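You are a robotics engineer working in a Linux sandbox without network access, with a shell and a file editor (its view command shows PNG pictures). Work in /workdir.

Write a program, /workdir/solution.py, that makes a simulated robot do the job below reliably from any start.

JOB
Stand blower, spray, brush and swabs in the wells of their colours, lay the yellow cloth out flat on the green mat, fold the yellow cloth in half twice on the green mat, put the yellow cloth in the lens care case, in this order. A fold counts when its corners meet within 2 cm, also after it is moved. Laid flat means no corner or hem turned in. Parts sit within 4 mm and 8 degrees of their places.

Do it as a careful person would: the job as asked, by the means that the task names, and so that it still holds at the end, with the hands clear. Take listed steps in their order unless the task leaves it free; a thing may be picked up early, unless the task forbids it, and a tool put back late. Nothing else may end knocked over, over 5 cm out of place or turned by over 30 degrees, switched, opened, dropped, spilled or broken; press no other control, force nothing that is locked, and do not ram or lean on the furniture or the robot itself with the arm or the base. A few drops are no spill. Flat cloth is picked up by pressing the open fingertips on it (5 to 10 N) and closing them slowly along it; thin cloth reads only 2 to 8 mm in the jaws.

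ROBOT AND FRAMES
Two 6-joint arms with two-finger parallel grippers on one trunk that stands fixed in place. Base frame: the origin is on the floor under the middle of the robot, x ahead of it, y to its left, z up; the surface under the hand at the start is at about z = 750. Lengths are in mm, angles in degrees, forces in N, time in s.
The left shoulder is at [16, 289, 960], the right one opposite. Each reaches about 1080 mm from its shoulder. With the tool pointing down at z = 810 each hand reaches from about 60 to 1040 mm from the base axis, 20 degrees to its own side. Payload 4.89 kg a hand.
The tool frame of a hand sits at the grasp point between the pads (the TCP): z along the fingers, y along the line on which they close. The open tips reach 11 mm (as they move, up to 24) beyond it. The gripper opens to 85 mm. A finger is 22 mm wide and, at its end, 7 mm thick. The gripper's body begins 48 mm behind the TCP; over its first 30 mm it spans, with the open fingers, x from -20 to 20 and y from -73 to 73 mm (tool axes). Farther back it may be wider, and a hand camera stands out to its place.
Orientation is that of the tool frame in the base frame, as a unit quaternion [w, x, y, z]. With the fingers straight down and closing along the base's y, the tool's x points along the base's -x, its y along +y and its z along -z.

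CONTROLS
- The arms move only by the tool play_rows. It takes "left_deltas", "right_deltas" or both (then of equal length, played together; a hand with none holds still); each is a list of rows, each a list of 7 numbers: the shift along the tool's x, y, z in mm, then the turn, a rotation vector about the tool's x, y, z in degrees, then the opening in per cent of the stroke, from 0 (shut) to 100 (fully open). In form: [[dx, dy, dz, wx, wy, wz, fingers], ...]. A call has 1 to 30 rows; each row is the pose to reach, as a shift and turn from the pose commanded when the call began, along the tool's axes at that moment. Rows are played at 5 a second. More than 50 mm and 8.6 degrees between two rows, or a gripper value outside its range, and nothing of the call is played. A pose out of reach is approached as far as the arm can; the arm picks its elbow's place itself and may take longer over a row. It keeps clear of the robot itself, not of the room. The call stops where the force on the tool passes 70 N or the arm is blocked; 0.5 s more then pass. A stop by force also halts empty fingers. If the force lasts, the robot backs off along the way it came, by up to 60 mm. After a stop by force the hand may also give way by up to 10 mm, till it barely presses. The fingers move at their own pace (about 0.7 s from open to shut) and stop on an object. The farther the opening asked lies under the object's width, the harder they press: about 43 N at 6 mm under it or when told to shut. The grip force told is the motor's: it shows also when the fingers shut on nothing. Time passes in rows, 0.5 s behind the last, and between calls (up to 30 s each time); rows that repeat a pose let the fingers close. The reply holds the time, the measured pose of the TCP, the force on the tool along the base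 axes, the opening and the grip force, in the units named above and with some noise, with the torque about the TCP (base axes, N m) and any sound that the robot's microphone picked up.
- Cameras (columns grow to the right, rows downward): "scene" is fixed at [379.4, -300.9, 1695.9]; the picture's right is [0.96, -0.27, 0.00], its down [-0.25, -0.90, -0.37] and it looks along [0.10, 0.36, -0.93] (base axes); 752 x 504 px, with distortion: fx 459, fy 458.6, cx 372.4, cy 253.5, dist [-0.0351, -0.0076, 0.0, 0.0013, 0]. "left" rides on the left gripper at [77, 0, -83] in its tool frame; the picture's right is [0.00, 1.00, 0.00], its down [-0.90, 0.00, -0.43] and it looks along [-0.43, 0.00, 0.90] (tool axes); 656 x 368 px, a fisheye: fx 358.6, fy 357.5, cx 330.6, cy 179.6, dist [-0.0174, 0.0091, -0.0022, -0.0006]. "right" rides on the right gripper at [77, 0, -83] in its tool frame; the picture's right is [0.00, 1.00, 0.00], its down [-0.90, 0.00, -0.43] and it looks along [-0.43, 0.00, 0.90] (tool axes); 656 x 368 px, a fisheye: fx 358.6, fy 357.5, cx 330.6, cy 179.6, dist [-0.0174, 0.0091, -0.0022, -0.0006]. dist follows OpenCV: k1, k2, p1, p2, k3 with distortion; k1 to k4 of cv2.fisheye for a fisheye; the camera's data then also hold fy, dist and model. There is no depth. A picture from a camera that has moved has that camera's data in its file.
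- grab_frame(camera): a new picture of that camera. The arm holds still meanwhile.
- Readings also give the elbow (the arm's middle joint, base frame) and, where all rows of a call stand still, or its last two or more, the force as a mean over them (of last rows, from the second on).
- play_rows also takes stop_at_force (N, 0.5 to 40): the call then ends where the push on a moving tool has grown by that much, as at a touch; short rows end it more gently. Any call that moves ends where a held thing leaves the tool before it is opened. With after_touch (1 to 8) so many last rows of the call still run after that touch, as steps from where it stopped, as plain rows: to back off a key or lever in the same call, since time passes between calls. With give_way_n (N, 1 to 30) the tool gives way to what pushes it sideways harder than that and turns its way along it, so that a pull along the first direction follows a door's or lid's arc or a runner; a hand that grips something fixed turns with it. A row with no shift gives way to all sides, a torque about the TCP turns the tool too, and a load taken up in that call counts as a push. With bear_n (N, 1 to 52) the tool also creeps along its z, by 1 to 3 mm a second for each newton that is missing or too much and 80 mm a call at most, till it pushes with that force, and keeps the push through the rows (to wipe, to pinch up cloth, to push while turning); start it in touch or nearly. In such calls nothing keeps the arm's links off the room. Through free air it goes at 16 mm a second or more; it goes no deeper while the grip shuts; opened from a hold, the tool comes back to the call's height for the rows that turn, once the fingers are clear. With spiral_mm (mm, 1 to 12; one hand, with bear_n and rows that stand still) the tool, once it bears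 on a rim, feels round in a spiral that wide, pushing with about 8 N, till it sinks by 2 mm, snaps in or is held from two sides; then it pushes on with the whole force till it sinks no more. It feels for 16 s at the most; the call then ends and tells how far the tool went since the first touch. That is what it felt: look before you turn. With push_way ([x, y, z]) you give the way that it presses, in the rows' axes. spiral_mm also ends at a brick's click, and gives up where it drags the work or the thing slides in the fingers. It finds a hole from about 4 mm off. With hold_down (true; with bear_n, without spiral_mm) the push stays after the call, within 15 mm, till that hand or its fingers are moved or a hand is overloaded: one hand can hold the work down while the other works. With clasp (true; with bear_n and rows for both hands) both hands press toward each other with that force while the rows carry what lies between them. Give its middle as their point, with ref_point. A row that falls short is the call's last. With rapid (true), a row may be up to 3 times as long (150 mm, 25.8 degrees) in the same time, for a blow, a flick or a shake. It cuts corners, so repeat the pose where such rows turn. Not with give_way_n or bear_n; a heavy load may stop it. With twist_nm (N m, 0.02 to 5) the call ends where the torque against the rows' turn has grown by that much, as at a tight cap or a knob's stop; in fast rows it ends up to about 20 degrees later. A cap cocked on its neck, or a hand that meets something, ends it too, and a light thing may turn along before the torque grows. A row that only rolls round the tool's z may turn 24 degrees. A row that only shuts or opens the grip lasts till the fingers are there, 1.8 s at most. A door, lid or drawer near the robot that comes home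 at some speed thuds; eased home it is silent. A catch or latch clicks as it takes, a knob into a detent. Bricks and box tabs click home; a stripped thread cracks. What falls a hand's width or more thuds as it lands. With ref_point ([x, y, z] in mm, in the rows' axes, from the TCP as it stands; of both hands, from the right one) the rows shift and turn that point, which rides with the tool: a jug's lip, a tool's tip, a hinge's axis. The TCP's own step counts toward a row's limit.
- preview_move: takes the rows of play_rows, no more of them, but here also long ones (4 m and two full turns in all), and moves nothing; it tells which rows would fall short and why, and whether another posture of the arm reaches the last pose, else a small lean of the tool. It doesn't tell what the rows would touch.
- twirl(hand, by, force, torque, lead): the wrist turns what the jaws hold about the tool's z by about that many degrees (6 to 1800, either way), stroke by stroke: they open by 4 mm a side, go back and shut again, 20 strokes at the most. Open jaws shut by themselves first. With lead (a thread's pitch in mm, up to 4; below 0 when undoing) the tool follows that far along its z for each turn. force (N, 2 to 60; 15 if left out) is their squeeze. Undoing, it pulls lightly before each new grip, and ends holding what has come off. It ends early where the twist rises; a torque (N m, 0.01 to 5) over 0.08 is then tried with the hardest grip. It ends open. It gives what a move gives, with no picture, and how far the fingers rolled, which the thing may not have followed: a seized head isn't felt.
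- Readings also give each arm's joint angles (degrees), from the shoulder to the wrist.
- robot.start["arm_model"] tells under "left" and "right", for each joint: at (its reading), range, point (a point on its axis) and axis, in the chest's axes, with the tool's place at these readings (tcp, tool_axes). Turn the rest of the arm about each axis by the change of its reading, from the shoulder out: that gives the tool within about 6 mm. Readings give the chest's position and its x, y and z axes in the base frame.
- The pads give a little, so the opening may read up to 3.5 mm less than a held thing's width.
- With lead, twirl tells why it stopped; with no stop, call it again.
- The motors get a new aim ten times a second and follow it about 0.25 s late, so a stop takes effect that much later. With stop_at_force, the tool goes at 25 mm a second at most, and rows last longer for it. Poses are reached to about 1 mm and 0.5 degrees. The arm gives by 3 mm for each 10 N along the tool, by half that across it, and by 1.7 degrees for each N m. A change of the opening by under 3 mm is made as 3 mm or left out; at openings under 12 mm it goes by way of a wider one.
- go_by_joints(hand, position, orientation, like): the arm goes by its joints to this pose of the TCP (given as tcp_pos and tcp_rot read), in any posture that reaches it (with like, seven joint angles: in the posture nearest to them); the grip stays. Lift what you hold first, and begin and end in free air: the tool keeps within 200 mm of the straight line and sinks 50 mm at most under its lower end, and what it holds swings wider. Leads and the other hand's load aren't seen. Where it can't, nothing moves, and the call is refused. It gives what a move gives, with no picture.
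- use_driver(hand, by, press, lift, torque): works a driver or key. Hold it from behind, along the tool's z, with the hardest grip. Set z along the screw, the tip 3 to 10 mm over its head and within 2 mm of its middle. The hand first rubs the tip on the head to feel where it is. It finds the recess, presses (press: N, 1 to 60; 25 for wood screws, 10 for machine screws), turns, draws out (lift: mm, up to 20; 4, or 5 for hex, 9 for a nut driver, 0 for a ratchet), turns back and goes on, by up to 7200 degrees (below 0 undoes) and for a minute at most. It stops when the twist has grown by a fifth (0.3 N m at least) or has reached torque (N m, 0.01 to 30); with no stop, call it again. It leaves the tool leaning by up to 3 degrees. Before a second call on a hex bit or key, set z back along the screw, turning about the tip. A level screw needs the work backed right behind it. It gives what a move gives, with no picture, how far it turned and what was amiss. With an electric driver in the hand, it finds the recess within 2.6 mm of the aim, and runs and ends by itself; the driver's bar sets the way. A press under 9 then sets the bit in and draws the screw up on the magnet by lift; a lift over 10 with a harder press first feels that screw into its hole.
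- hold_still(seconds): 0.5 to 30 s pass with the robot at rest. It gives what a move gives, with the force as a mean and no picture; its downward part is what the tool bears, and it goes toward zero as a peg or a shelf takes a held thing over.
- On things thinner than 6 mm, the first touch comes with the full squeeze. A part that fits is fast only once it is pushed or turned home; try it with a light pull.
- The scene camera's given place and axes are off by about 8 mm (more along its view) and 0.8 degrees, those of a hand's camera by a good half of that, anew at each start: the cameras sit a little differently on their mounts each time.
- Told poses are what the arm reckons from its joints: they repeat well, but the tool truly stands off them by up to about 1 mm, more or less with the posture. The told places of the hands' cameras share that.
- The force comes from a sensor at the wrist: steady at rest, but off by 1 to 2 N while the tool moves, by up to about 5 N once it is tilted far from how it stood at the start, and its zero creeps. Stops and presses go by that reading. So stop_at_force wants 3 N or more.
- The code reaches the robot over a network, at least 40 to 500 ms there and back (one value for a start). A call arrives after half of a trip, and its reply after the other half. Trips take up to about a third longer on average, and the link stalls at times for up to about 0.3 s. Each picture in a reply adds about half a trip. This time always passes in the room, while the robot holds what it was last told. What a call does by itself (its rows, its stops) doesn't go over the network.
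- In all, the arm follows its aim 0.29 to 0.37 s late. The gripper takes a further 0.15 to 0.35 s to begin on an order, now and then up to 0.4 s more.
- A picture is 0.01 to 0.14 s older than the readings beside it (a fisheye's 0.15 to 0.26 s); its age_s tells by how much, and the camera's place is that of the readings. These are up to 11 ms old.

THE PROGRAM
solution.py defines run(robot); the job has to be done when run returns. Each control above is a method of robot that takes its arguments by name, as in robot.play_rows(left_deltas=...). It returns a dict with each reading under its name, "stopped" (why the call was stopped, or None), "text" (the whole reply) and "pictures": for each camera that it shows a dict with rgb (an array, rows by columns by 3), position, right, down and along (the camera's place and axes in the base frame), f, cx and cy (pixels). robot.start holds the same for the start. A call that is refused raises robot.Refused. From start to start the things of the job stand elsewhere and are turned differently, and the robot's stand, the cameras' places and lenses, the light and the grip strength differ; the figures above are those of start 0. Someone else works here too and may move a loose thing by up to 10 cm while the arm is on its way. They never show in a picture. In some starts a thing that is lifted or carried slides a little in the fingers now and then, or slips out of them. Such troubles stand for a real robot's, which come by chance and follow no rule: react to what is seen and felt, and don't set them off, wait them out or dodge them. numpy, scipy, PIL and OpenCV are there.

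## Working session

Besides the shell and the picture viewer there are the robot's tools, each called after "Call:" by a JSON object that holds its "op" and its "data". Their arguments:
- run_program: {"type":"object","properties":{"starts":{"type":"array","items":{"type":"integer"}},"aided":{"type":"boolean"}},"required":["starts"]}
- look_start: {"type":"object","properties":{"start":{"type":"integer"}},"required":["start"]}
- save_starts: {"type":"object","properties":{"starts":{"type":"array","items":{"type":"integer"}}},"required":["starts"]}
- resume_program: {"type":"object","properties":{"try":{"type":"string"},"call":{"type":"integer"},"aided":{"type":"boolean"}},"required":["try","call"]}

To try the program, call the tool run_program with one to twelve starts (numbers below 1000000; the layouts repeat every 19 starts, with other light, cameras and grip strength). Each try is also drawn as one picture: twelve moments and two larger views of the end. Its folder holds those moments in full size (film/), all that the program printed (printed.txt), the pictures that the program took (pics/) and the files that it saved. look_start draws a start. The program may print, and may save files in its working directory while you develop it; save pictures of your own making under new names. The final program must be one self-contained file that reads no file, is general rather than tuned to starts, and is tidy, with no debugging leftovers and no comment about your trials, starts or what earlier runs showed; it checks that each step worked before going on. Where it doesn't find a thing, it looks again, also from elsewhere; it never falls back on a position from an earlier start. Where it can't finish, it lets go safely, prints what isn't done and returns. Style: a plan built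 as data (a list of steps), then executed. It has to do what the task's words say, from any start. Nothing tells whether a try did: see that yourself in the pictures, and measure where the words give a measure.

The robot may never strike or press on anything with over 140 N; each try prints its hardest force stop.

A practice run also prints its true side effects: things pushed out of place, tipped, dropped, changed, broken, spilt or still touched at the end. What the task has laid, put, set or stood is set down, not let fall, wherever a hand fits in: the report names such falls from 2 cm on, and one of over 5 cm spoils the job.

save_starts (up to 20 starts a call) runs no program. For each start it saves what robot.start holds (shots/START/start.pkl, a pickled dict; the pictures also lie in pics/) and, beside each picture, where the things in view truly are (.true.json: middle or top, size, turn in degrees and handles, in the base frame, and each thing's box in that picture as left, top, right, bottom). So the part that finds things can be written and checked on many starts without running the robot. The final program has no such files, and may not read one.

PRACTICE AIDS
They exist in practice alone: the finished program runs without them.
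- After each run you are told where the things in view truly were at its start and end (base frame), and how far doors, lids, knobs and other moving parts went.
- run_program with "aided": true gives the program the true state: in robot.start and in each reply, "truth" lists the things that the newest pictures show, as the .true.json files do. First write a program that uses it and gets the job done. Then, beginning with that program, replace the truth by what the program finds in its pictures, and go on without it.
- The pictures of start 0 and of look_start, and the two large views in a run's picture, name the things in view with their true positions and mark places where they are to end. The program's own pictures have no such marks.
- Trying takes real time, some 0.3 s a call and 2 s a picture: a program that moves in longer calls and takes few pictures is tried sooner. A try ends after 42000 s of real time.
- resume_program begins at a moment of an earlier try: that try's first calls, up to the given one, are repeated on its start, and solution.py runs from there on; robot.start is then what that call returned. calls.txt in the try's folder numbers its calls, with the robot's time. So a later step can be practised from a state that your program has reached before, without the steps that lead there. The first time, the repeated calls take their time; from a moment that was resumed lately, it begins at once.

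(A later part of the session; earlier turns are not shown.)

```bash
cd /workdir/dev; sed -n 1,520p src/50_cloth.py
```

```text
# ---------------------------------------------------------------- handling cloth

TABLE_EDGE = MAT_SIZE[0] / 2 + 6     # from the middle of the mat
HOME_Y = -14.0
FLAT_ROUNDS = 16
TWO_LAYERS = 3.0     # what the jaws read at least when they pinch two layers
# The way of the fingertips, ahead and up in shares of the hanging length, on which cloth lies down without a kink.
TRAIL = np.array([(0, 1), (0.3, 0.87), (0.5, 0.74), (0.77, 0.5), (0.95, 0.26), (1.03, 0.1)])


class Spoiled(Exception):
    """The cloth is out of shape and has to be laid out anew."""


def cloth_home(bench):
    return bench.on_mat(0, HOME_Y)


def search_cloth(bench):
    """Roughly where the cloth is, from views of the whole work place."""
    plans = [Plan(view, bench.mat.middle, 650, TABLE_Z + 10, 5.0) for view in bench.overview()]
    patch = largest_patch(np.any([is_colour(p.rgb, 'yellow') & p.seen for p in plans], axis=0))
    if patch.sum() < 120:
        raise Trouble('the yellow cloth is not in sight')
    return plans[0].xy[patch].mean(axis=0)


def see_cloth(bench, near):
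    """The cloth from above: with both hands' cameras where both arms reach, else with the nearer one."""
    rig = bench.rig
    for attempt, height in enumerate((1200, 1320, 1250, 1350)):
        near = search_cloth(bench) if attempt == 2 else near
        poses = {hand: camera_over(near + [0, OUTWARD[hand] * 130], height, 0.0, 0.3 * (height - TABLE_Z)) for hand in HANDS}
        if all(rig.reaches(hand, pose) for hand, pose in poses.items()) and norm(near - bench.mat.middle) < 170:
            rig.move({hand: rig.over(hand, pose, CLEAR_Z) for hand, pose in poses.items()}, hold=2)
            views = [rig.view(hand) for hand in HANDS]
        else:
            hand = HANDS[int(near[1] < 0)]
            bench.park(other(hand))
            views = [bench.look_at(hand, near, height)]
        level = CASE_FLOOR_Z if in_case(bench, near) else MAT_Z
        cloth = find_cloth(views, near, level)
        if cloth:
            bench.cloth = cloth
            note_cloth(cloth)
            return cloth
        part = find_cloth(views[:1], near, level, whole=False)
        near = part.middle if part else near
    raise Trouble('the yellow cloth cannot be seen as a whole')


def tip_of(pose):
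    return pose.pos + tip_reach(pose.gap) * rotation(pose).apply([0, 0, 1])


def with_tips_at(pose, place):
    return pose._replace(pos=pose.pos + place - tip_of(pose))


def standing(pose, xy, level):
    """A pose shifted so that its fingertips are over a place, with their lowest corner at a level."""
    axes = rotation(pose).as_matrix()
    middle = level + np.abs(axes[2, :2]) @ [11, pose.gap / 2 + 7]
    return pose._replace(pos=at(xy, middle) - tip_reach(pose.gap) * axes[:, 2])


def touch_down(rig, grips, force, level=MAT_Z):
    """Presses open fingertips on the cloth, at the grips' places."""
    touches = {hand: standing(grip, grip.pos, level) for hand, grip in grips.items()}
    height = min(CLEAR_Z, *(rig.aim[hand].pos[2] for hand in grips))
    rig.move({hand: [*rig.over(hand, backed(pose, 45), height), backed(pose, 25), backed(pose, 7)]
              for hand, pose in touches.items()}, hold=1)
    rig.move({hand: [rig.aim[hand]] for hand in grips}, hold=5, bear_n=force)


def shut_on_cloth(rig, hands, force):
    """Shuts the pressing fingers slowly and lifts them a little; True if each hand has cloth."""
    try:
        rig.move({hand: [rig.changed(hand, 0.02 * share, gap=rig.aim[hand].gap * (1 - share)) for share in (0.25, 0.5, 0.75, 1)]
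                  for hand in hands}, hold=1, bear_n=force)
        pressed = [rig.width(hand) for hand in hands]
        rig.move({hand: [rig.changed(hand, 14)] for hand in hands}, hold=2)
    except Slipped:
        return False
    note('PINCH', pressed, [rig.width(hand) for hand in hands])
    return all(rig.pinches(hand) for hand in hands)


def pinch(rig, grips, level=MAT_Z):
    touch_down(rig, grips, 7, level)
    if shut_on_cloth(rig, grips, 7):
        return True
    release(rig, grips, 40, level)
    return False


def release(rig, hands, gap, level=MAT_Z, height=3):
    """Lets cloth go with the fingertips at a small height over it, and draws back."""
    rig.move({hand: [standing(rig.aim[hand], tip_of(rig.aim[hand]), level + height)] for hand in hands}, step=15)
    rig.move({hand: [rig.changed(hand, gap=gap)] for hand in hands}, hold=2)
    rig.move({hand: [backed(rig.aim[hand], 25), backed(rig.aim[hand], 70)] for hand in hands}, step=25)


def give_up_hold(bench):
    """After a slip or a stop: lays on the mat what a hand still holds, and clears the hands."""
    rig = bench.rig
    for hand in HANDS:
        rig.sync(hand)
    holders = [hand for hand in HANDS if rig.pinches(hand)][:1]
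    with contextlib.suppress(Slipped, Blocked):
        for hand in holders:
            free = other(hand)
            rig.go(free, rig.changed(free, gap=30.0), hold=2)
            rig.go(free, rig.changed(free, pos=rig.aim[free].pos + [0, OUTWARD[free] * 60, 30]), step=20)
            bench.park(free)
            over_mat = rig.changed(hand, pos=at(bench.on_mat(-60, 0), 1030), lean=(0.0, 0.0))
            rig.go(hand, *rig.over(hand, over_mat, 1030), over_mat._replace(pos=at(bench.on_mat(70, 0), 800)), step=30)
            release(rig, [hand], 40)
            return
    clear_hands(bench)


def together(*stations):
    """Paths for each hand from a row of poses for all of them."""
    return {hand: [station[hand] for station in stations] for hand in stations[0]}


# ---------------------------------------------------------------- laying the cloth flat

def free_grip(bench, xy, gap, *later):
    """A hand and a pose to pinch at a place, from which it also reaches some later places."""
    rig = bench.rig
    options = [(hand, Pose(at(xy, CLEAR_Z), yaw, gap)) for hand in HANDS for yaw in (0.0, 45.0, -45.0, 90.0, -90.0)]
    options = [(hand, pose) for hand, pose in options
               if all(rig.reaches(hand, pose._replace(pos=at(p, CLEAR_Z))) for p in (xy, *later))]
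    if not options:
        raise Trouble('the yellow cloth is out of reach')
    return max(options, key=lambda o: min(hand_clearance(bench, xy, o[1].yaw), 30) - 0.01 * abs(o[1].yaw)
               + 0.001 * OUTWARD[o[0]] * xy[1])


def inside_point(cloth, way, depth=22):
    """The place well inside the outline that lies farthest along a direction."""
    contour = cloth.outline.astype(np.float32)
    places = cloth.middle + grid((180, 4), (180, 4))
    depths = np.array([cv2.pointPolygonTest(contour, place, True) for place in places.tolist()])
    places = places[depths >= min(depth, depths.max())]
    return places[(places @ way).argmax()]


def tow(bench, cloth):
    """Draws the cloth by its leading end on to the middle of the mat."""
    rig = bench.rig
    shift = cloth_home(bench) - cloth.outline.mean(axis=0)
    xy = inside_point(cloth, shift)
    hand, grip = free_grip(bench, xy, 44.0, xy + shift)
    bench.park(other(hand))
    if not pinch(rig, {hand: grip}):
        return cloth.middle
    rig.go(hand, rig.changed(hand, pos=at(xy + shift * 0.1, 800)), rig.changed(hand, pos=at(xy + shift, 795)), step=20)
    release(rig, [hand], 50)
    return cloth_home(bench)


def hang_out(bench, cloth, choice):
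    """Lifts the cloth by one place so that it falls open, and trails it on to the mat."""
    rig = bench.rig
    tray = on_case(bench.case, TRAY_MIDDLE)
    places = [corner.tip + unit(corner.inward) * 22 for corner in sorted(cloth.corners, key=trueness, reverse=True)]
    places = [xy for xy in places if abs(box_distance(xy, tray, TRAY_SIZE, bench.case.angle)) > 28]
    xy = places[choice % len(places)] if places else inside_point(cloth, tray - cloth.middle, 45)
    start, end = bench.on_mat(-20, -170), bench.on_mat(-20, 110)
    hand, grip = free_grip(bench, xy, 36.0, start, end)
    bench.park(other(hand))
    if not pinch(rig, {hand: grip}, CASE_FLOOR_Z if in_case(bench, xy) else MAT_Z):
        return cloth.middle
    bench.own_corners = []
    stations = [(xy, 1130), (start, 1130), (start, 1080), (end, 800)]
    rig.go(hand, *[rig.changed(hand, pos=at(*station)) for station in stations], step=25)
    release(rig, [hand], 42)
    return cloth_home(bench)


def trueness(corner):
    """How likely a pointed place is one of the cloth's own corners, not the end of a fold."""
    return np.exp(-((corner.angle - 85) / 45) ** 2) / (1 + max(corner.rise - 0.5, 0) / 3)


def hem_grips(bench, first, second, lay):
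    """Grips on the two ends of a hem that will lead along the heading `lay`, and the turn that this takes."""
    outward = heading(second.tip - first.tip) - 90
    turn = wrap(lay - outward)
    ends = dict(zip(HANDS, (second, first) if unit(lay)[0] > 0 else (first, second)))
    grips = {}
    for hand, corner in ends.items():
        square = outward + (135 if corner is first else -135)
        skew = np.clip(wrap(corner.inward - square), -22, 22)
        depth = 21 if corner.angle > 65 else 30
        grips[hand] = Pose(at(corner.tip + unit(corner.inward) * depth, CLEAR_Z),
                           bench.mat.angle - 90 * OUTWARD[hand] - turn + skew, 34.0)
    apart = norm(grips['left'].pos - grips['right'].pos)
    fits = abs(turn) < 115 and apart > 115 and all(bench.rig.reaches(hand, grip) for hand, grip in grips.items())
    return (grips, turn) if fits else None


def waviness(line):
    """How much a line turns in all, either way."""
    steps = np.diff(line[5:-5:6], axis=0)
    return np.abs(wrap(np.diff([heading(step) for step in steps]))).sum()


def best_hem(bench, cloth, tried):
    """The grips, turn and laying direction for the two corners that most likely end one hem."""
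    options = []
    for first, second in itertools.permutations(cloth.corners, 2):
        chord = second.tip - first.tip
        if norm(chord) > CLOTH_SIDE + 14:
            continue
        edge = cloth.outline.take(first.index + np.arange((second.index - first.index) % len(cloth.outline)), axis=0, mode='wrap')
        skews = [wrap(first.inward - heading(chord) - 45), wrap(second.inward - heading(chord) - 135)]
        merit = (trueness(first) + trueness(second) + 0.25 * ramp(norm(chord), 150, 240) + 0.15 * ramp(norm(chord), 228, 240)
                 - np.abs(skews).sum() / 340 - min(waviness(edge), 400) / 300
                 - sum(norm(first.tip - a) + norm(second.tip - b) < 70 for a, b in tried))
        for way, cost in ((0, 0.0), (180, 0.1)):
            lay = bench.mat.angle + way
            if found := hem_grips(bench, first, second, lay):
                options.append((merit - cost - abs(found[1]) / 1500, *found, lay, (first.tip, second.tip)))
    note('hems', [(round(float(o[0]), 2), int(o[2]), int(o[3]), np.int32(o[4]).tolist()) for o in sorted(options, key=lambda o: -o[0])[:4]])
    return max(options, key=lambda option: option[0], default=None)


def spread(bench, grips, turn, lay):
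    """Lifts the pinched hem, draws it taut and trails the cloth out over the mat, a little too far."""
    rig = bench.rig
    home, way, bench.own_corners = cloth_home(bench), unit(lay), []
    begin = {hand: rig.aim[hand] for hand in HANDS}
    middle, span = (begin['left'].pos + begin['right'].pos)[:2] / 2, norm(begin['left'].pos - begin['right'].pos)
    across = bench.mat.angle + 90

    def holding(xy, z, apart, share=1.0):
        side = unit(across - turn * (1 - share)) * apart / 2
        return {hand: Pose(at(xy + OUTWARD[hand] * side, z),
                           share * (across - 90 - 90 * OUTWARD[hand]) + (1 - share) * begin[hand].yaw, 0.0) for hand in HANDS}

    hanging, slack = home - way * 60, np.clip(span - 8, 150, 195)
    rig.move(together(*[holding(middle + (hanging - middle) * k, 830 + 240 * k, span + (slack - span) * k, k)
                        for k in np.linspace(0, 1, 7)]), step=35, hold=1)
    rig.move(together(holding(hanging, 1070, 330)), step=4, stop_at_force=3)
    span = norm(rig.pos('left') - rig.pos('right')) - 3
    note('TAUT', span, rig.width('left'), rig.width('right'), 'lay', lay)
    if not all(rig.pinches(hand) for hand in HANDS):
        raise Slipped('the yellow cloth')
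    end = home + way * 118
    if way[0] > 0:
        back = home - way * (TABLE_EDGE + 19)
        stations = [(hanging, 1070), (back, 1060), (back, 830), (back + way * 40, 800), (end - way * 30, 797)]
    else:
        back = home - way * 125
        while not all(rig.reaches(hand, pose) for hand, pose in holding(back, 1030, span).items()):
            back = back + way * 10
        stations = [(back, 1030), *[(back + way * ahead, MAT_Z + 24 + rise) for ahead, rise in TRAIL[:-1] * 212]]
    rig.move(together(*[holding(xy, z, span) for xy, z in stations], holding(end, 788, span)), step=25)
    release(rig, HANDS, 44, height=10)
    bench.ridge = int(np.sign(way[0]))


def smooth(bench, cloth):
    """Draws the cloth to the middle of the mat, away from the hem that was held, so that the ridge there is pulled flat."""
    rig, lead = bench.rig, -bench.ridge
    grips, ends = {}, {}
    for hand in HANDS:
        corner = corner_of(cloth, lead, OUTWARD[hand])
        shift = bench.on_mat(lead * 132, OUTWARD[hand] * CLOTH_SIDE / 2 + HOME_Y) - corner
        shift[0] = lead * np.clip(lead * shift[0], 14, 28)
        shift[1] = np.clip(shift[1], -abs(shift[0]) / 2, abs(shift[0]) / 2)
        place = corner - turned([lead * 14, OUTWARD[hand] * 32], cloth.angle)
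        grips[hand], ends[hand] = Pose(at(place, CLEAR_Z), cloth.angle, 36.0), place + shift
        note('DRAW', hand, corner, shift)
    touch_down(rig, grips, 7)
    rig.move({hand: [rig.changed(hand, pos=at(ends[hand], rig.aim[hand].pos[2]))] for hand in HANDS}, step=2.5, hold=1, bear_n=7)
    rig.move({hand: [rig.changed(hand, 45)] for hand in HANDS}, step=20)


def curled_corners(cloth):
    """The corners of an open cloth's rectangle that its outline falls short of."""
    tips = [box_corner(cloth, x, y) for x in (-1, 1) for y in (-1, 1)]
    return [tip for tip in tips if is_open(cloth) and not is_square(cloth, tip) and norm(cloth.outline - tip).min() < 26]


def dab(bench, cloth, tip):
    """Strokes a corner that stands up outward and presses it down."""
    rig, inward = bench.rig, heading(cloth.middle - tip)
    hand = HANDS[int(tip[1] < cloth.middle[1])]
    bench.park(other(hand))
    yaw = max(rig.yaws(hand, tip, inward + 90), key=lambda yaw: min(hand_clearance(bench, tip, yaw), 30))
    start, end = (standing(Pose(None, yaw, 0.0), tip + unit(inward) * depth, MAT_Z + rise) for depth, rise in ((44, 8), (11, 5)))
    rig.go(hand, *rig.over(hand, backed(start, 30), CLEAR_Z))
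    rig.go(hand, start, end, step=10, hold=1)
    rig.go(hand, end, hold=4, bear_n=4)
    note('DAB', rig.pos(hand), rig.force(hand))
    rig.go(hand, rig.changed(hand, 45), step=20)


def is_spread(cloth):
    tips = np.array([c.tip for c in cloth.corners if abs(c.angle - 90) < 28]).reshape(-1, 2)
    return len(tips) >= 3 and cloth.size.min() > 205 and cloth.size.max() < 270 and cloth.area > 0.8 * CLOTH_SIDE ** 2


def is_open(cloth):
    return is_spread(cloth) and cloth.area > 0.92 * CLOTH_SIDE ** 2


def is_square(cloth, tip, allowance=0):
    corner = corner_near(cloth, tip, 22)
    return corner is not None and abs(corner.angle - 90) < 13 + allowance


def can_smooth(bench, cloth):
    """Whether the cloth lies square and open, with a sound hem and room to draw it on the side away from its ridge."""
    lead = -bench.ridge
    return (is_open(cloth) and abs(cloth.angle - bench.mat.angle) < 25
            and all(is_square(cloth, box_corner(cloth, lead, side), 4) for side in (-1, 1))
            and norm(corner_of(cloth, lead, 1) - corner_of(cloth, lead, -1)) > CLOTH_SIDE - 12
            and (turned(cloth.outline - bench.mat.middle, -bench.mat.angle)[:, 0] * lead).max() < 131)


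def is_on_mat(bench, cloth):
    return box_distance(cloth.outline, bench.mat.middle, MAT_SIZE, bench.mat.angle).max() < 2


def lay_flat(bench):
    near = bench.cloth.middle if bench.cloth else bench.heap.mean(axis=0) if len(bench.heap) else search_cloth(bench)
    tried, stale, widest, draws, dabs = [], 0, 0.0, 0, 1
    for attempt in range(FLAT_ROUNDS):
        cloth = see_cloth(bench, near)
        to_smooth = draws > 0 and can_smooth(bench, cloth)
        curled = curled_corners(cloth) if dabs else []
        if is_flat(cloth, 0 if to_smooth or curled else np.clip(1.5 * (attempt - 4), 0, 9)) and is_on_mat(bench, cloth):
            return
        stale, widest = (0, cloth.area) if cloth.area > 1.04 * widest else (stale + 1, widest)
        near = cloth_home(bench)
        own = [corner for xy in bench.own_corners if (corner := corner_near(cloth, xy, 50))]
        cloth = cloth._replace(corners=own or cloth.corners)
        try:
            if in_case(bench, cloth.middle):
                near = hang_out(bench, cloth, attempt)
            elif norm(cloth.outline.mean(axis=0) - near) > 110:
                near = tow(bench, cloth)
            elif to_smooth and (draws > 1 or not curled):
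                draws, stale = draws - 1, stale - 1
                smooth(bench, cloth)
            elif curled:
                dabs, stale = dabs - 1, stale - 1
                for tip in curled:
                    dab(bench, cloth, tip)
            elif (stale < 4 or is_spread(cloth)) and (hem := best_hem(bench, cloth, tried)):
                _, grips, turn, lay, ends = hem
                tried = tried[-1:] + [ends]
                if pinch(bench.rig, grips):
                    spread(bench, grips, turn, lay)
                    tried, draws, dabs = [], 2, 1
            else:
                near, stale, widest = hang_out(bench, cloth, attempt), 0, 0.0
        except (Slipped, Blocked) as mishap:
            note('MISHAP', mishap)
            give_up_hold(bench)
    raise Trouble('the yellow cloth does not lie flat')


# ---------------------------------------------------------------- folding

def box_corner(cloth, x, y):
    return cloth.middle + turned(cloth.size / 2 * [x, y], cloth.angle)


def corner_of(cloth, x, y):
    """The outline's corner by a corner of its rectangle."""
    corner = corner_near(cloth, box_corner(cloth, x, y), 22)
    return corner.tip if corner else box_corner(cloth, x, y)


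def edge_along(cloth, start, way):
    """Where a line from a place inside the cloth crosses its outline."""
    offsets = cloth.outline - start
    ahead = offsets[(offsets @ way > 0) & (np.abs(cross(way, offsets)) < 9)] @ way
    if not len(ahead):
        raise Spoiled
    return start + way * np.median(ahead)


def is_strip(cloth, allowance=0):
    return ((np.abs(cloth.size - [CLOTH_SIDE / 2, CLOTH_SIDE]) < 14 + allowance).all()
            and cloth.area > (0.88 - allowance / 500) * cloth.size.prod())


def is_packet(cloth):
    return (np.abs(cloth.size - CLOTH_SIDE / 2) < V['tol2']).all() and cloth.area > 0.85 * cloth.size.prod()


def still_there(bench, grips):
    """Goes over some grips and looks whether the cloth's outline is where it was last seen; gives the last view if so."""
    rig, cloth = bench.rig, bench.cloth
    rig.move({hand: rig.over(hand, backed(standing(grip, grip.pos, MAT_Z), 130), CLEAR_Z) for hand, grip in grips.items()}, hold=2)
    for hand, grip in grips.items():
        plan = Plan(rig.view(hand), grip.pos, 110, MAT_Z + 2, 2.0)
        inside = np.zeros(plan.seen.shape, np.uint8)
        cv2.fillPoly(inside, [np.int32((cloth.outline - plan.origin)[:, ::-1] / plan.step)], 1)
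        differs = np.where(inside, is_colour(plan.rgb, 'green'), is_colour(plan.rgb, 'yellow')) & plan.seen
        differs = ndimage.binary_opening(differs, np.ones((7, 7)))
        note('differs', differs.sum() * 4)
        if differs.sum() * plan.step ** 2 > 600:
            return None
    return plan.view


def facing(left, right, gap, lean):
    """Grips on the two ends of a line, closing across it, with the cameras outward and the fingers leaning inward."""
    side = heading(left - right)
    return {hand: Pose(at(xy, CLEAR_Z), side - 90 - 90 * OUTWARD[hand], gap, -OUTWARD[hand] * unit(side) * lean)
            for hand, xy in zip(HANDS, (left, right))}


def drape(bench, slant, middle, low, roll):
    """Lifts what both hands pinch till it hangs in half, lowers it past the table's edge and draws it on to the mat."""
    rig = bench.rig
    begin = {hand: rig.aim[hand] for hand in HANDS}
    left, right = (tip_of(begin[hand])[:2] for hand in HANDS)
    turn, square = heading(left - right) - 90, bench.mat.angle

    def holding(xy, rise, angle, roll=0.0):
        swing = Rot.from_rotvec(at(unit(angle + 90), 0) * roll, degrees=True) * Rot.from_euler('z', angle - turn, degrees=True)
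        half = unit(angle + 90) * norm(left - right) / 2
        return {hand: with_tips_at(pose_at(pose.pos, swing * rotation(pose), pose), at(xy + OUTWARD[hand] * half, MAT_Z + rise))
                for hand, pose in begin.items()}

    end = middle + unit(square + slant) * 44
    run = (end - bench.on_mat(25 - TABLE_EDGE, 0)) @ unit(square) / unit(slant / 2)[0]
    bend = end - unit(square + slant / 2) * run
    out = bend - unit(square) * 65
    rig.move(together(holding((left + right) / 2, 135, turn), holding(out, 135, square)), step=22, hold=2)
    note('GAPS hanging', gaps(ct('hanging')), [rig.width(h) for h in HANDS])
    if not all(rig.pinches(hand) for hand in HANDS):
        raise Slipped('the yellow cloth')
    arc = [holding(bend + unit(square + slant * share / 2) * run * share, low, square + slant * share, roll * share)
           for share in np.linspace(0, 1, 5)]
    rig.move(together(holding(out, low, square), *arc), step=13, hold=1)
    spy(rig, 'right'); note('GAPS held', gaps(ct('held')), [rig.width(h) for h in HANDS])
    release(rig, HANDS, 16, height=low * 0.65)
    return see_cloth(bench, middle)


def fold_once(bench):
    """Drapes the cloth from the middles of its side hems and lays it slanted, so that both arms reach across it."""
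    for gap in (40.0, 46.0, 52.0, 42.0):
        cloth = bench.cloth
        if not is_flat(cloth, 14):
            raise Spoiled
        middles = []
        for hand in HANDS:
            near, far = (corner_of(cloth, x, OUTWARD[hand]) for x in (-1, 1))
            ahead = bench.ridge * (CLOTH_SIDE - norm(far - near)) / 2
            middles.append((near + far) / 2 + turned([ahead, -OUTWARD[hand] * 16], cloth.angle))
        grips = facing(*middles, gap, 0)
        note('MIDDLES', middles)
        if still_there(bench, grips) and pinch(bench.rig, grips):
            break
        see_cloth(bench, cloth.middle)
    else:
        raise Spoiled
    middle, slant = bench.on_mat(0, -4), 35
    strip = drape(bench, slant, middle, 10, 0)
    bench.own_corners = [middle + turned([-CLOTH_SIDE / 4, y * CLOTH_SIDE / 2], bench.mat.angle + slant) for y in (-1, 1)]
    note('GAPS fold1', gaps(ct('fold1')), strip.size, strip.angle, strip.area / strip.size.prod())
    if not is_strip(strip):
        raise Spoiled


def crease_ends(strip):
    """The places on the strip's fold and on its hem between which it is folded again."""
    left, right = corner_of(strip, -1, 1), corner_of(strip, -1, -1)
    angle = heading(left - right) - 90
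    middle = (left + right) / 2 + unit(angle) * 60
    return edge_along(strip, middle, unit(angle)), edge_along(strip, middle, -unit(angle))


def hem_seen(view, near, across):
    """Where the strip's hem lies, on both sides of the ridge that ends there."""
    plan = Plan(view, near, 50, MAT_Z + 1.5, 0.5)
    offsets = plan.xy[yellow_patch(plan)] - near
    aside = cross(across, offsets)
    depths = [(offsets[np.abs(aside - t) < 1] @ across).min(initial=25) for t in (-26, -23, -20, 20, 23, 26)]
    note('HEM', np.array(depths))
    return near + across * (np.median(depths[:3]) + np.median(depths[3:])) / 2


def take_hems(rig, grip, hem, across, outside):
    """Lifts the pinched fold into a tent and takes both hems by its ridge, with the fingers on the mat just outside them."""
    low = rig.aim['left']
    rig.move({'left': [standing(low, tip_of(low)[:2] - across * 17, MAT_Z + 60)],
              'right': [backed(standing(grip, grip.pos, MAT_Z), 55)]}, step=10, hold=2)
    place = hem_seen(rig.view('right'), hem, across) + across * (10 - outside); ct('tent')
    taken = pinch(rig, {'right': grip._replace(pos=at(place, CLEAR_Z))})
    spy(rig, 'right'); ct('hem pinched'); note('TAKEN', taken, outside, rig.width('right'))
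    if taken and rig.width('right') > TWO_LAYERS:
        return True
    rig.go('left', low, step=10)
    release(rig, HANDS if taken else ['left'], 40)
    return False


def stretch(rig, strip):
    """Presses on both ends of the strip and draws them apart, which takes the pleats out of it."""
    along, half = unit(strip.angle + 90), strip.size[1] / 2
    touch_down(rig, facing(strip.middle + along * (half - 33), strip.middle - along * (half - 33), 64.0, 20), 7)
    stroke = at(along * (CLOTH_SIDE / 2 - half + 10), 0)
    rig.move({hand: [rig.changed(hand, pos=rig.aim[hand].pos + OUTWARD[hand] * stroke)] for hand in HANDS}, step=3, hold=1, bear_n=7)
    rig.move({hand: [rig.changed(hand, 45)] for hand in HANDS}, step=20)
```

```bash
cd /workdir/dev; sed -n 520,700p src/50_cloth.py; cat src/90_main.py; cat src/30_motion.py
```

```text
def draw_taut(rig):
    """Brings the pinched crease level and stretches it."""
    fold, hem = (tip_of(rig.aim[hand]) for hand in HANDS)
    across = unit(heading(fold - hem))

    def holding(span):
        return {hand: with_tips_at(rig.changed(hand, lean=across * lean), at(fold[:2] - across * back, MAT_Z + 70))
                for hand, lean, back in (('left', -23, 0), ('right', 2, span))}

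    rig.move(together(holding(norm(fold - hem))), step=10, hold=1)
    rig.move(together(holding(norm(fold - hem) + 36)), step=2, stop_at_force=3)
    span = norm(tip_of(rig.aim['left']) - tip_of(rig.aim['right'])) - 2
    rig.move(together(holding(span)))
    note('TAUT2', norm(fold - hem), span, [rig.width(h) for h in HANDS]); spy(rig, 'right'); ct('taut')


def fold_again(bench):
    """Drapes the strip from the middles of its fold and of its hems."""
    rig = bench.rig
    for inside, outside in V['fold2']:
        strip = bench.cloth
        if not is_strip(strip):
            raise Spoiled
        fold, hem = crease_ends(strip)
        across = unit(heading(fold - hem))
        grips = facing(fold - across * inside, hem + across * 16, 40.0, 25)
        note('ENDS', fold, hem)
        if still_there(bench, grips) and pinch(rig, {'left': grips['left']}):
            if take_hems(rig, grips['right'], hem, across, outside):
                break
            strip = see_cloth(bench, strip.middle)
            if not is_strip(strip, 45):
                raise Spoiled
            stretch(rig, strip)
        see_cloth(bench, strip.middle)
    else:
        raise Spoiled
    draw_taut(rig)
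    middle = bench.on_mat(-25, HOME_Y)
    packet = drape(bench, 0, middle, 17, 25)
    bench.own_corners = [middle - turned([CLOTH_SIDE / 4] * 2, bench.mat.angle)]
    note('GAPS fold2', gaps(ct('fold2')), packet.size, packet.area / packet.size.prod()); peer(bench)
    if not is_packet(packet):
        raise Spoiled


# ---------------------------------------------------------------- packing

# Balls round the gripper and its camera, in the tool's axes: x, y, z, radius.
HAND_BALLS = np.array([(0, 25, -10, 14), (0, -25, -10, 14), (0, 48, -58, 24), (0, -48, -58, 24),
                       (0, 0, -105, 48), (0, 0, -165, 48), (77, 0, -92, 32)], float)


def hand_room(bench, pose):
    """The room between a hand in any pose and the things that stand about."""
    balls = pose.pos + rotation(pose).apply(HAND_BALLS[:, :3])
    return min((np.min(np.hypot(np.maximum(norm(balls[:, :2] - place) - radius, 0), np.maximum(balls[:, 2] - top, 0)) - HAND_BALLS[:, 3])
                for place, radius, top in obstacles(bench)), default=100.0)


def tray_path(bench, way, roll):
    """Poses that comb the hanging packet over a wall of the tray and trail it out inside, along a heading."""
    wall = on_case(bench.case, TRAY_MIDDLE) - unit(way) * TRAY_SIZE[0] / 2
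    yaw = wrap(way + roll, bench.rig.bearing('left', wall))
    return [standing(Pose(None, yaw, 0.0), wall + unit(way) * ahead, CASE_FLOOR_Z + rise)
            for ahead, rise in ((-26, 222), (-26, 104), (0, 102), (30, 96), (55, 78), (72, 55), (90, 32), (144, 14))]


def tray_way(bench):
    """The heading and the roll of the left hand with which the packet is best laid in the tray."""
    options = []
    for way, roll in itertools.product(wrap(bench.case.angle + np.array([0, 90, 180]), 20), (-90, 90)):
        path = tray_path(bench, way, roll)
        if all(bench.rig.reaches('left', pose) for pose in path):
            room = min(hand_room(bench, pose) for pose in path)
            options.append((min(room, 20) - 0.08 * abs(way - 20) - 0.02 * abs(path[0].yaw) - V['flip'] * roll / 90, way, roll))
    note('ways', np.round(options).tolist())
    if not options:
        raise Trouble('the lens care case is out of reach')
    return max(options)[1:]


def fold_seen(view, near, outward):
    """The middle of the packet's thick fold, from a view along it."""
    plan = Plan(view, near, 50, MAT_Z + 9)
    offsets = plan.xy[yellow_patch(plan)] - near
    aside = cross(outward, offsets)
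    return near + outward * np.median([(offsets[np.abs(aside - t) < 1] @ outward).max(initial=-20) for t in range(-14, 15, 4)])


def grip_deeper(rig, hand, low, outward):
    """Draws a fold that is held by its outer layer up into a ridge, and takes it again lower down."""
    rig.go(hand, low._replace(pos=low.pos + UP * V['regrip'][0]), step=6, hold=1); spy(rig, hand)
    gap = V['regrip'][1]
    wide = low._replace(pos=low.pos + at(outward * (gap / 2 - 7), 0), gap=gap)
    rig.go(hand, wide._replace(pos=wide.pos + UP * V['regrip'][0]), hold=2)
    rig.go(hand, wide._replace(pos=wide.pos + UP * 2), step=8, hold=1); spy(rig, hand)
    rig.go(hand, low._replace(pos=low.pos - at(outward * 7, 0)), hold=1, bear_n=4)
    rig.go(hand, rig.changed(hand, 12), hold=2)
    note('REGRIP', rig.width(hand)); spy(rig, hand); ct('regripped')


def scoop(rig, hand, pin, outward):
    """Takes a fold with all its layers: one finger pins the cloth inside it, the other rolls it up and gets under it."""
    def rocked(gap, rock):
        pose = Pose(np.zeros(3), heading(outward) - 90, gap, outward * rock)
        return with_tips_at(pose, pin + at(outward * unit(rock)[0], unit(rock)[1]) * (max(gap, 3) / 2 + 7))

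    first = rocked(32.0, -8)
    rig.go(hand, backed(first, 25), backed(first, 5), step=20, hold=1)
    rig.go(hand, rig.aim[hand], hold=5, bear_n=6)
    pin = pin + UP * (rig.aim[hand].pos[2] - first.pos[2])
    for stage in ([(26, -9), (20, -10), (20, -10)], [(20, 5), (17, 20), (14, 35)], [(11.9, 33), (11.9, 0)], [(0, 0)]):
        rig.go(hand, *[rocked(*station) for station in stage], hold=1, bear_n=6)
    low = rig.aim[hand]
    with contextlib.suppress(Slipped):
        rig.go(hand, rig.changed(hand, 12, pos=low.pos - at(outward * 5, 0)), hold=2)
        note('SCOOP', rig.width(hand), pin); spy(rig, hand); ct('scooped')
        if 0.3 < rig.width(hand) <= TWO_LAYERS:
            grip_deeper(rig, hand, low._replace(pos=low.pos - at(outward * 16, 0)), outward)
    return rig.width(hand) > TWO_LAYERS and rig.pinches(hand)


def pack(bench):
    """Takes the packet by the middle of its last fold and trails it into the tray."""
    rig, hand = bench.rig, 'left'
    bench.park(other(hand))
    locate_case(bench, hand)
    tray_way(bench)
    for inside in (29, 31, 27, 33):
        packet = bench.cloth
        if not is_packet(packet):
            raise Spoiled
        bench.park(other(hand))
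        outward = unit(packet.angle)
        edge = edge_along(packet, packet.middle, outward)
        if view := still_there(bench, {hand: Pose(at(edge + unit(packet.angle + 90) * 25, CLEAR_Z), packet.angle - 90, 32.0)}):
            note('CREASE', edge, fold_seen(view, edge, outward))
            if scoop(rig, hand, at(fold_seen(view, edge, outward) - outward * inside, MAT_Z + 7), outward):
                break
            release(rig, [hand], 30, height=6)
        see_cloth(bench, packet.middle)
    else:
        raise Spoiled
    begin, bench.busy = rig.aim[hand]._replace(lean=(0.0, 0.0)), hand
    rig.go(hand, *[standing(begin, begin.pos[:2] - outward * back, MAT_Z + rise) for back, rise in ((5, 35), (30, 90), (45, 225))],
           step=20, hold=1)
    spy(rig, hand); note('GAPS hang', gaps(ct('hang')), rig.width(hand))
    for looks in (True, False):
        way, roll = tray_way(bench)
        path = tray_path(bench, way, roll)
        rig.go(hand, path[0], step=25, hold=2)
        if looks:
            bench.case = find_case([rig.view(hand), rig.view('scene')], bench.case.middle, 130) or bench.case
    rig.go(hand, path[1], step=20, hold=1)
    rig.go(hand, *path[2:], step=12, hold=1); spy(rig, hand); note('GAPS laid', gaps(ct('laid')), rig.force(hand), rig.width(hand), way, roll)
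    bench.busy = None
    release(rig, [hand], 16, CASE_FLOOR_Z, 8)
    bench.own_corners = [on_case(bench.case, TRAY_MIDDLE) + turned([-CLOTH_SIDE / 4, np.sign(roll) * CLOTH_SIDE / 4], way)]
    check_packed(bench)


def check_packed(bench):
    bench.park('right')
    tray = on_case(bench.case, TRAY_MIDDLE)
    view = bench.look_at('left', tray, 1080)
    case = locate_case(bench, 'left', view)
    bench.cloth = packet = find_cloth([view], tray, CASE_FLOOR_Z) or see_cloth(bench, tray)
    note_cloth(packet); note('GAPS tray', gaps(ct('tray')), packet.size, packet.area / packet.size.prod())
    if not is_packet(packet) or box_distance(packet.outline, on_case(case, TRAY_MIDDLE), TRAY_SIZE, case.angle).max() > 0:
        raise Spoiled


# ---------------------------------------------------------------- the plan

# again: the step to go back to when this one finds the cloth out of shape.
Step = namedtuple('Step', 'name action again', defaults=[None])
MAKE_ROOM = 'make room on the mat'
PLAN = [
    Step('look over the table', survey),
    *[Step(f'stand the {item.name} in its well', functools.partial(stand_item, item=item)) for item in ITEMS],
    Step(MAKE_ROOM, make_room),
    Step('check the items before the cloth', check_items),
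    Step('lay the cloth out flat', lay_flat, MAKE_ROOM),
    Step('fold the cloth in half', fold_once, MAKE_ROOM),
    Step('fold the cloth in half again', fold_again, MAKE_ROOM),
    Step('put the cloth in the case', pack, MAKE_ROOM),
    Step('put the case back in its place', case_back),
    Step('check the items', check_items),
    Step('check the cloth', check_packed, MAKE_ROOM),
]
SETBACKS = 4


def execute(bench, plan):
    """Does the steps in their order and tells the names of those that are not done."""
    names = [step.name for step in plan]
    index, setbacks = 0, 0
    while index < len(plan):
        step = plan[index]
        try:
            step.action(bench)
            note('DONE', step.name); save_state(bench, str(index))
            index += 1
        except (Spoiled, Slipped, Blocked) as mishap:
            note('SETBACK', step.name, repr(mishap), traceback.format_exc()[-400:])
            if not isinstance(mishap, Spoiled):
                give_up_hold(bench)
            setbacks += 1
            if setbacks > SETBACKS:
                break
            index = names.index(step.again or step.name)
        except (Trouble, bench.rig.robot.Refused) as trouble:
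            print(f'Cannot {step.name}: {trouble}')
            break
    return names[index:]


def run(robot):
    bench = Bench(robot)
    undone = execute(bench, PLAN)
    with contextlib.suppress(Trouble, Slipped, Blocked, robot.Refused):
        if undone:
            give_up_hold(bench)
            case_back(bench)
        bench.park(*HANDS)
    print('Not done: ' + '; '.join(undone) if undone else 'The job is done.')


# ---------------------------------------------------------------- the robot

OPEN = 85.0
POINTING_DOWN = Rot.from_matrix(np.diag([-1.0, 1.0, -1.0]))
CAMERA_BACK, CAMERA_UP = 77.0, 83.0
OUTWARD = {'left': 1.0, 'right': -1.0}

# yaw: heading from the camera to the fingers, which close across it; lean: where the fingertips point.
Pose = namedtuple('Pose', 'pos yaw gap lean', defaults=[(0.0, 0.0)])


class Slipped(Exception):
    """What a hand held has left it."""


class Blocked(Exception):
    """A move ended against something."""


def rotation(pose):
    tilt = Rot.from_rotvec([pose.lean[1], -pose.lean[0], 0], degrees=True)
    return tilt * Rot.from_euler('z', pose.yaw, degrees=True) * POINTING_DOWN


def pose_at(pos, turn, like):
    """A place and a rotation as a pose, with the gap of another and the yaw that is nearest to its own."""
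    axis = turn.apply([0, 0, 1])
    lean = axis[:2] / max(norm(axis[:2]), 1e-9) * np.degrees(np.arccos(np.clip(-axis[2], -1, 1)))
    yaw = -np.degrees((rotation(Pose(None, 0.0, 0.0, lean)).inv() * turn).as_rotvec()[2])
    return Pose(pos, wrap(yaw, like.yaw), like.gap, lean)


def between(a, b, share):
    return Pose(*(np.asarray(p, float) + (np.asarray(q, float) - p) * share for p, q in zip(a, b)))


def tip_reach(gap):
    """How far the fingertips stand out beyond the grasp point."""
    return 24 - 13 * (gap / OPEN) ** 2.5


def other(hand):
    return HANDS[1 - HANDS.index(hand)]


class Rig:
    """The two arms and three cameras, moved by poses in the base frame."""

    def __init__(self, robot):
        self.robot = robot
        self.readings = dict(robot.start)
        self.mounts = {}
        chest = np.array(robot.start['chest position'])
        self.shoulder = {hand: chest + robot.start['arm_model'][hand]['point'][0] for hand in HANDS}
        self.aim = {hand: Pose(None, 0.0, min(self.width(hand), OPEN)) for hand in HANDS}
        for hand in HANDS:
            self.sync(hand)

    def pos(self, hand):
        return np.array(self.readings[hand + '_tcp_pos'], float)

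    def force(self, hand):
        return np.array(self.readings[hand + '_contact_force'], float)

    def width(self, hand):
        return self.readings[hand + '_width']

    def sync(self, hand, pressing=0.0):
        """Takes the measured pose as the commanded one; a pressing arm has given way."""
        w, x, y, z = self.readings[hand + '_tcp_rot']
        turn = Rot.from_quat([x, y, z, w])
        self.aim[hand] = pose_at(self.pos(hand) + turn.apply([0, 0, 0.3 * pressing]), turn, self.aim[hand])

    def bearing(self, hand, xy):
        """The heading of the arm when its hand is over a place."""
        way = np.asarray(xy)[:2] - self.shoulder[hand][:2]
        return heading(way) + OUTWARD[hand] * np.degrees(np.arcsin(min(133 / norm(way), 1)))

    def reaches(self, hand, pose, margin=12.0):
        axis = rotation(pose).apply([0, 0, 1])
        wrist = np.asarray(pose.pos) - 242 * axis
        bearing = self.bearing(hand, wrist)
        normal = at(unit(bearing + 90), 0)
        link = np.cross(axis, normal)
        knuckle = wrist - 100 * link / norm(link) - self.shoulder[hand]
        span = norm(knuckle - normal * (knuckle @ normal))
        return 150 < span < 817 - margin and abs(pose.yaw - bearing) < 165

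    def yaws(self, hand, xy, yaw, period=180.0):
        """The equivalent yaws that the wrist can take over a place, the nearest to its present one first."""
        choices = wrap(yaw, 0, period) + period * np.arange(-4, 5)
        return sorted(choices[np.abs(choices - self.bearing(hand, xy)) < 160], key=lambda y: abs(y - self.aim[hand].yaw))

    def move(self, paths, step=45.0, hold=0, **options):
        """Moves hands together through equally many poses each; True if a touch that was asked for ended it."""
        rows = {hand: [self.aim[hand]] for hand in paths}
        for leg in zip(*paths.values()):
            starts = [rows[hand][-1] for hand in paths]
            count = max(max(norm(np.asarray(b.pos) - a.pos) / step,
                            (abs(b.yaw - a.yaw) + norm(np.asarray(b.lean) - a.lean)) / 8.0, 1)
                        for a, b in zip(starts, leg))
            count = int(np.ceil(count))
            for hand, a, b in zip(paths, starts, leg):
                rows[hand] += [between(a, b, k / count) for k in range(1, count + 1)]
        rows = {hand: poses[1:] + poses[-1:] * hold for hand, poses in rows.items()}
        for _ in range(12):
            left = len(next(iter(rows.values())))
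            if not left:
                return False
            size = int(np.ceil(left / np.ceil(left / 30)))
            played = self.play({hand: poses[:size] for hand, poses in rows.items()}, options)
            if played is None:
                return True
            rows = {hand: poses[played:] for hand, poses in rows.items()}
        raise Blocked('the move does not come to its end')

    def deltas(self, rows):
        """Poses for each hand as the robot takes them."""
        deltas = {}
        for hand, poses in rows.items():
            start, back = self.aim[hand].pos, rotation(self.aim[hand]).inv()
            deltas[hand + '_deltas'] = [
                [*back.apply(pose.pos - start).tolist(), *(back * rotation(pose)).as_rotvec(degrees=True).tolist(),
                 float(np.clip(pose.gap / OPEN * 100, 0, 100))] for pose in poses]
        return deltas

    def play(self, rows, options):
        """Plays one call and tells how many of its rows are done; None after a touch that was asked for."""
        reply = self.robot.play_rows(**self.deltas(rows), **options)
        self.readings.update(reply)
        stopped = reply['stopped']
        for hand, poses in rows.items():
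            self.aim[hand] = poses[-1]
            if stopped or 'bear_n' in options or norm(self.pos(hand) - poses[-1].pos) > 8:
                self.sync(hand, 0.0 if stopped else options.get('bear_n', 0.0))
        note('move', stopped, options, *[(hand, self.pos(hand), self.force(hand), self.width(hand)) for hand in rows])
        if not stopped:
            return len(poses)
        if 'left the tool' in stopped:
            pressing = 'bear_n' in options and 'spiral_mm' not in options
            if pressing or all(self.pinches(hand) for hand in rows):    # only a fold of cloth has settled in the jaws
                return int(re.search(r'row (\d+)', stopped)[1]) - 1
            raise Slipped(stopped)
        if 'stop_at_force' in options or 'spiral_mm' in options:
            return None
        raise Blocked(stopped)

    def pinches(self, hand):
        """Whether jaws that are told to shut have something thin between them."""
        return self.aim[hand].gap < 7 and self.width(hand) > 0.3

    def go(self, hand, *poses, **options):
        return self.move({hand: poses}, **options)

    def changed(self, hand, rise=0.0, **parts):
        """The hand's commanded pose with some parts changed."""
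        pose = self.aim[hand]._replace(**parts)
        return pose._replace(pos=pose.pos + np.array([0, 0, rise]))

    def over(self, hand, pose, height):
        """Up to a height, across at that height and down to a pose."""
        now = self.aim[hand]
        top = max(height, pose.pos[2])
        return [now._replace(pos=at(now.pos, max(now.pos[2], height))), pose._replace(pos=at(pose.pos, top)), pose]

    def settle(self, *hands):
        self.move({hand: [self.aim[hand]] for hand in hands}, hold=1)

    def picture(self, camera):
        return self.robot.grab_frame(camera=camera)['pictures'][camera]

    def view(self, camera):
        """A new picture; a hand that takes one is at rest in free air, so its pose is read anew."""
        if camera in HANDS:
            self.sync(camera)
        return View(self.picture(camera), self.mounts.get(camera), self.width(camera) if camera in HANDS else OPEN)


def camera_over(xy, height, yaw, back=0.0):
    """The pose that has the hand's camera at a height, `back` short of a place."""
    return Pose(at(np.asarray(xy) + unit(yaw) * (CAMERA_BACK - back), height - CAMERA_UP), yaw, OPEN)
```

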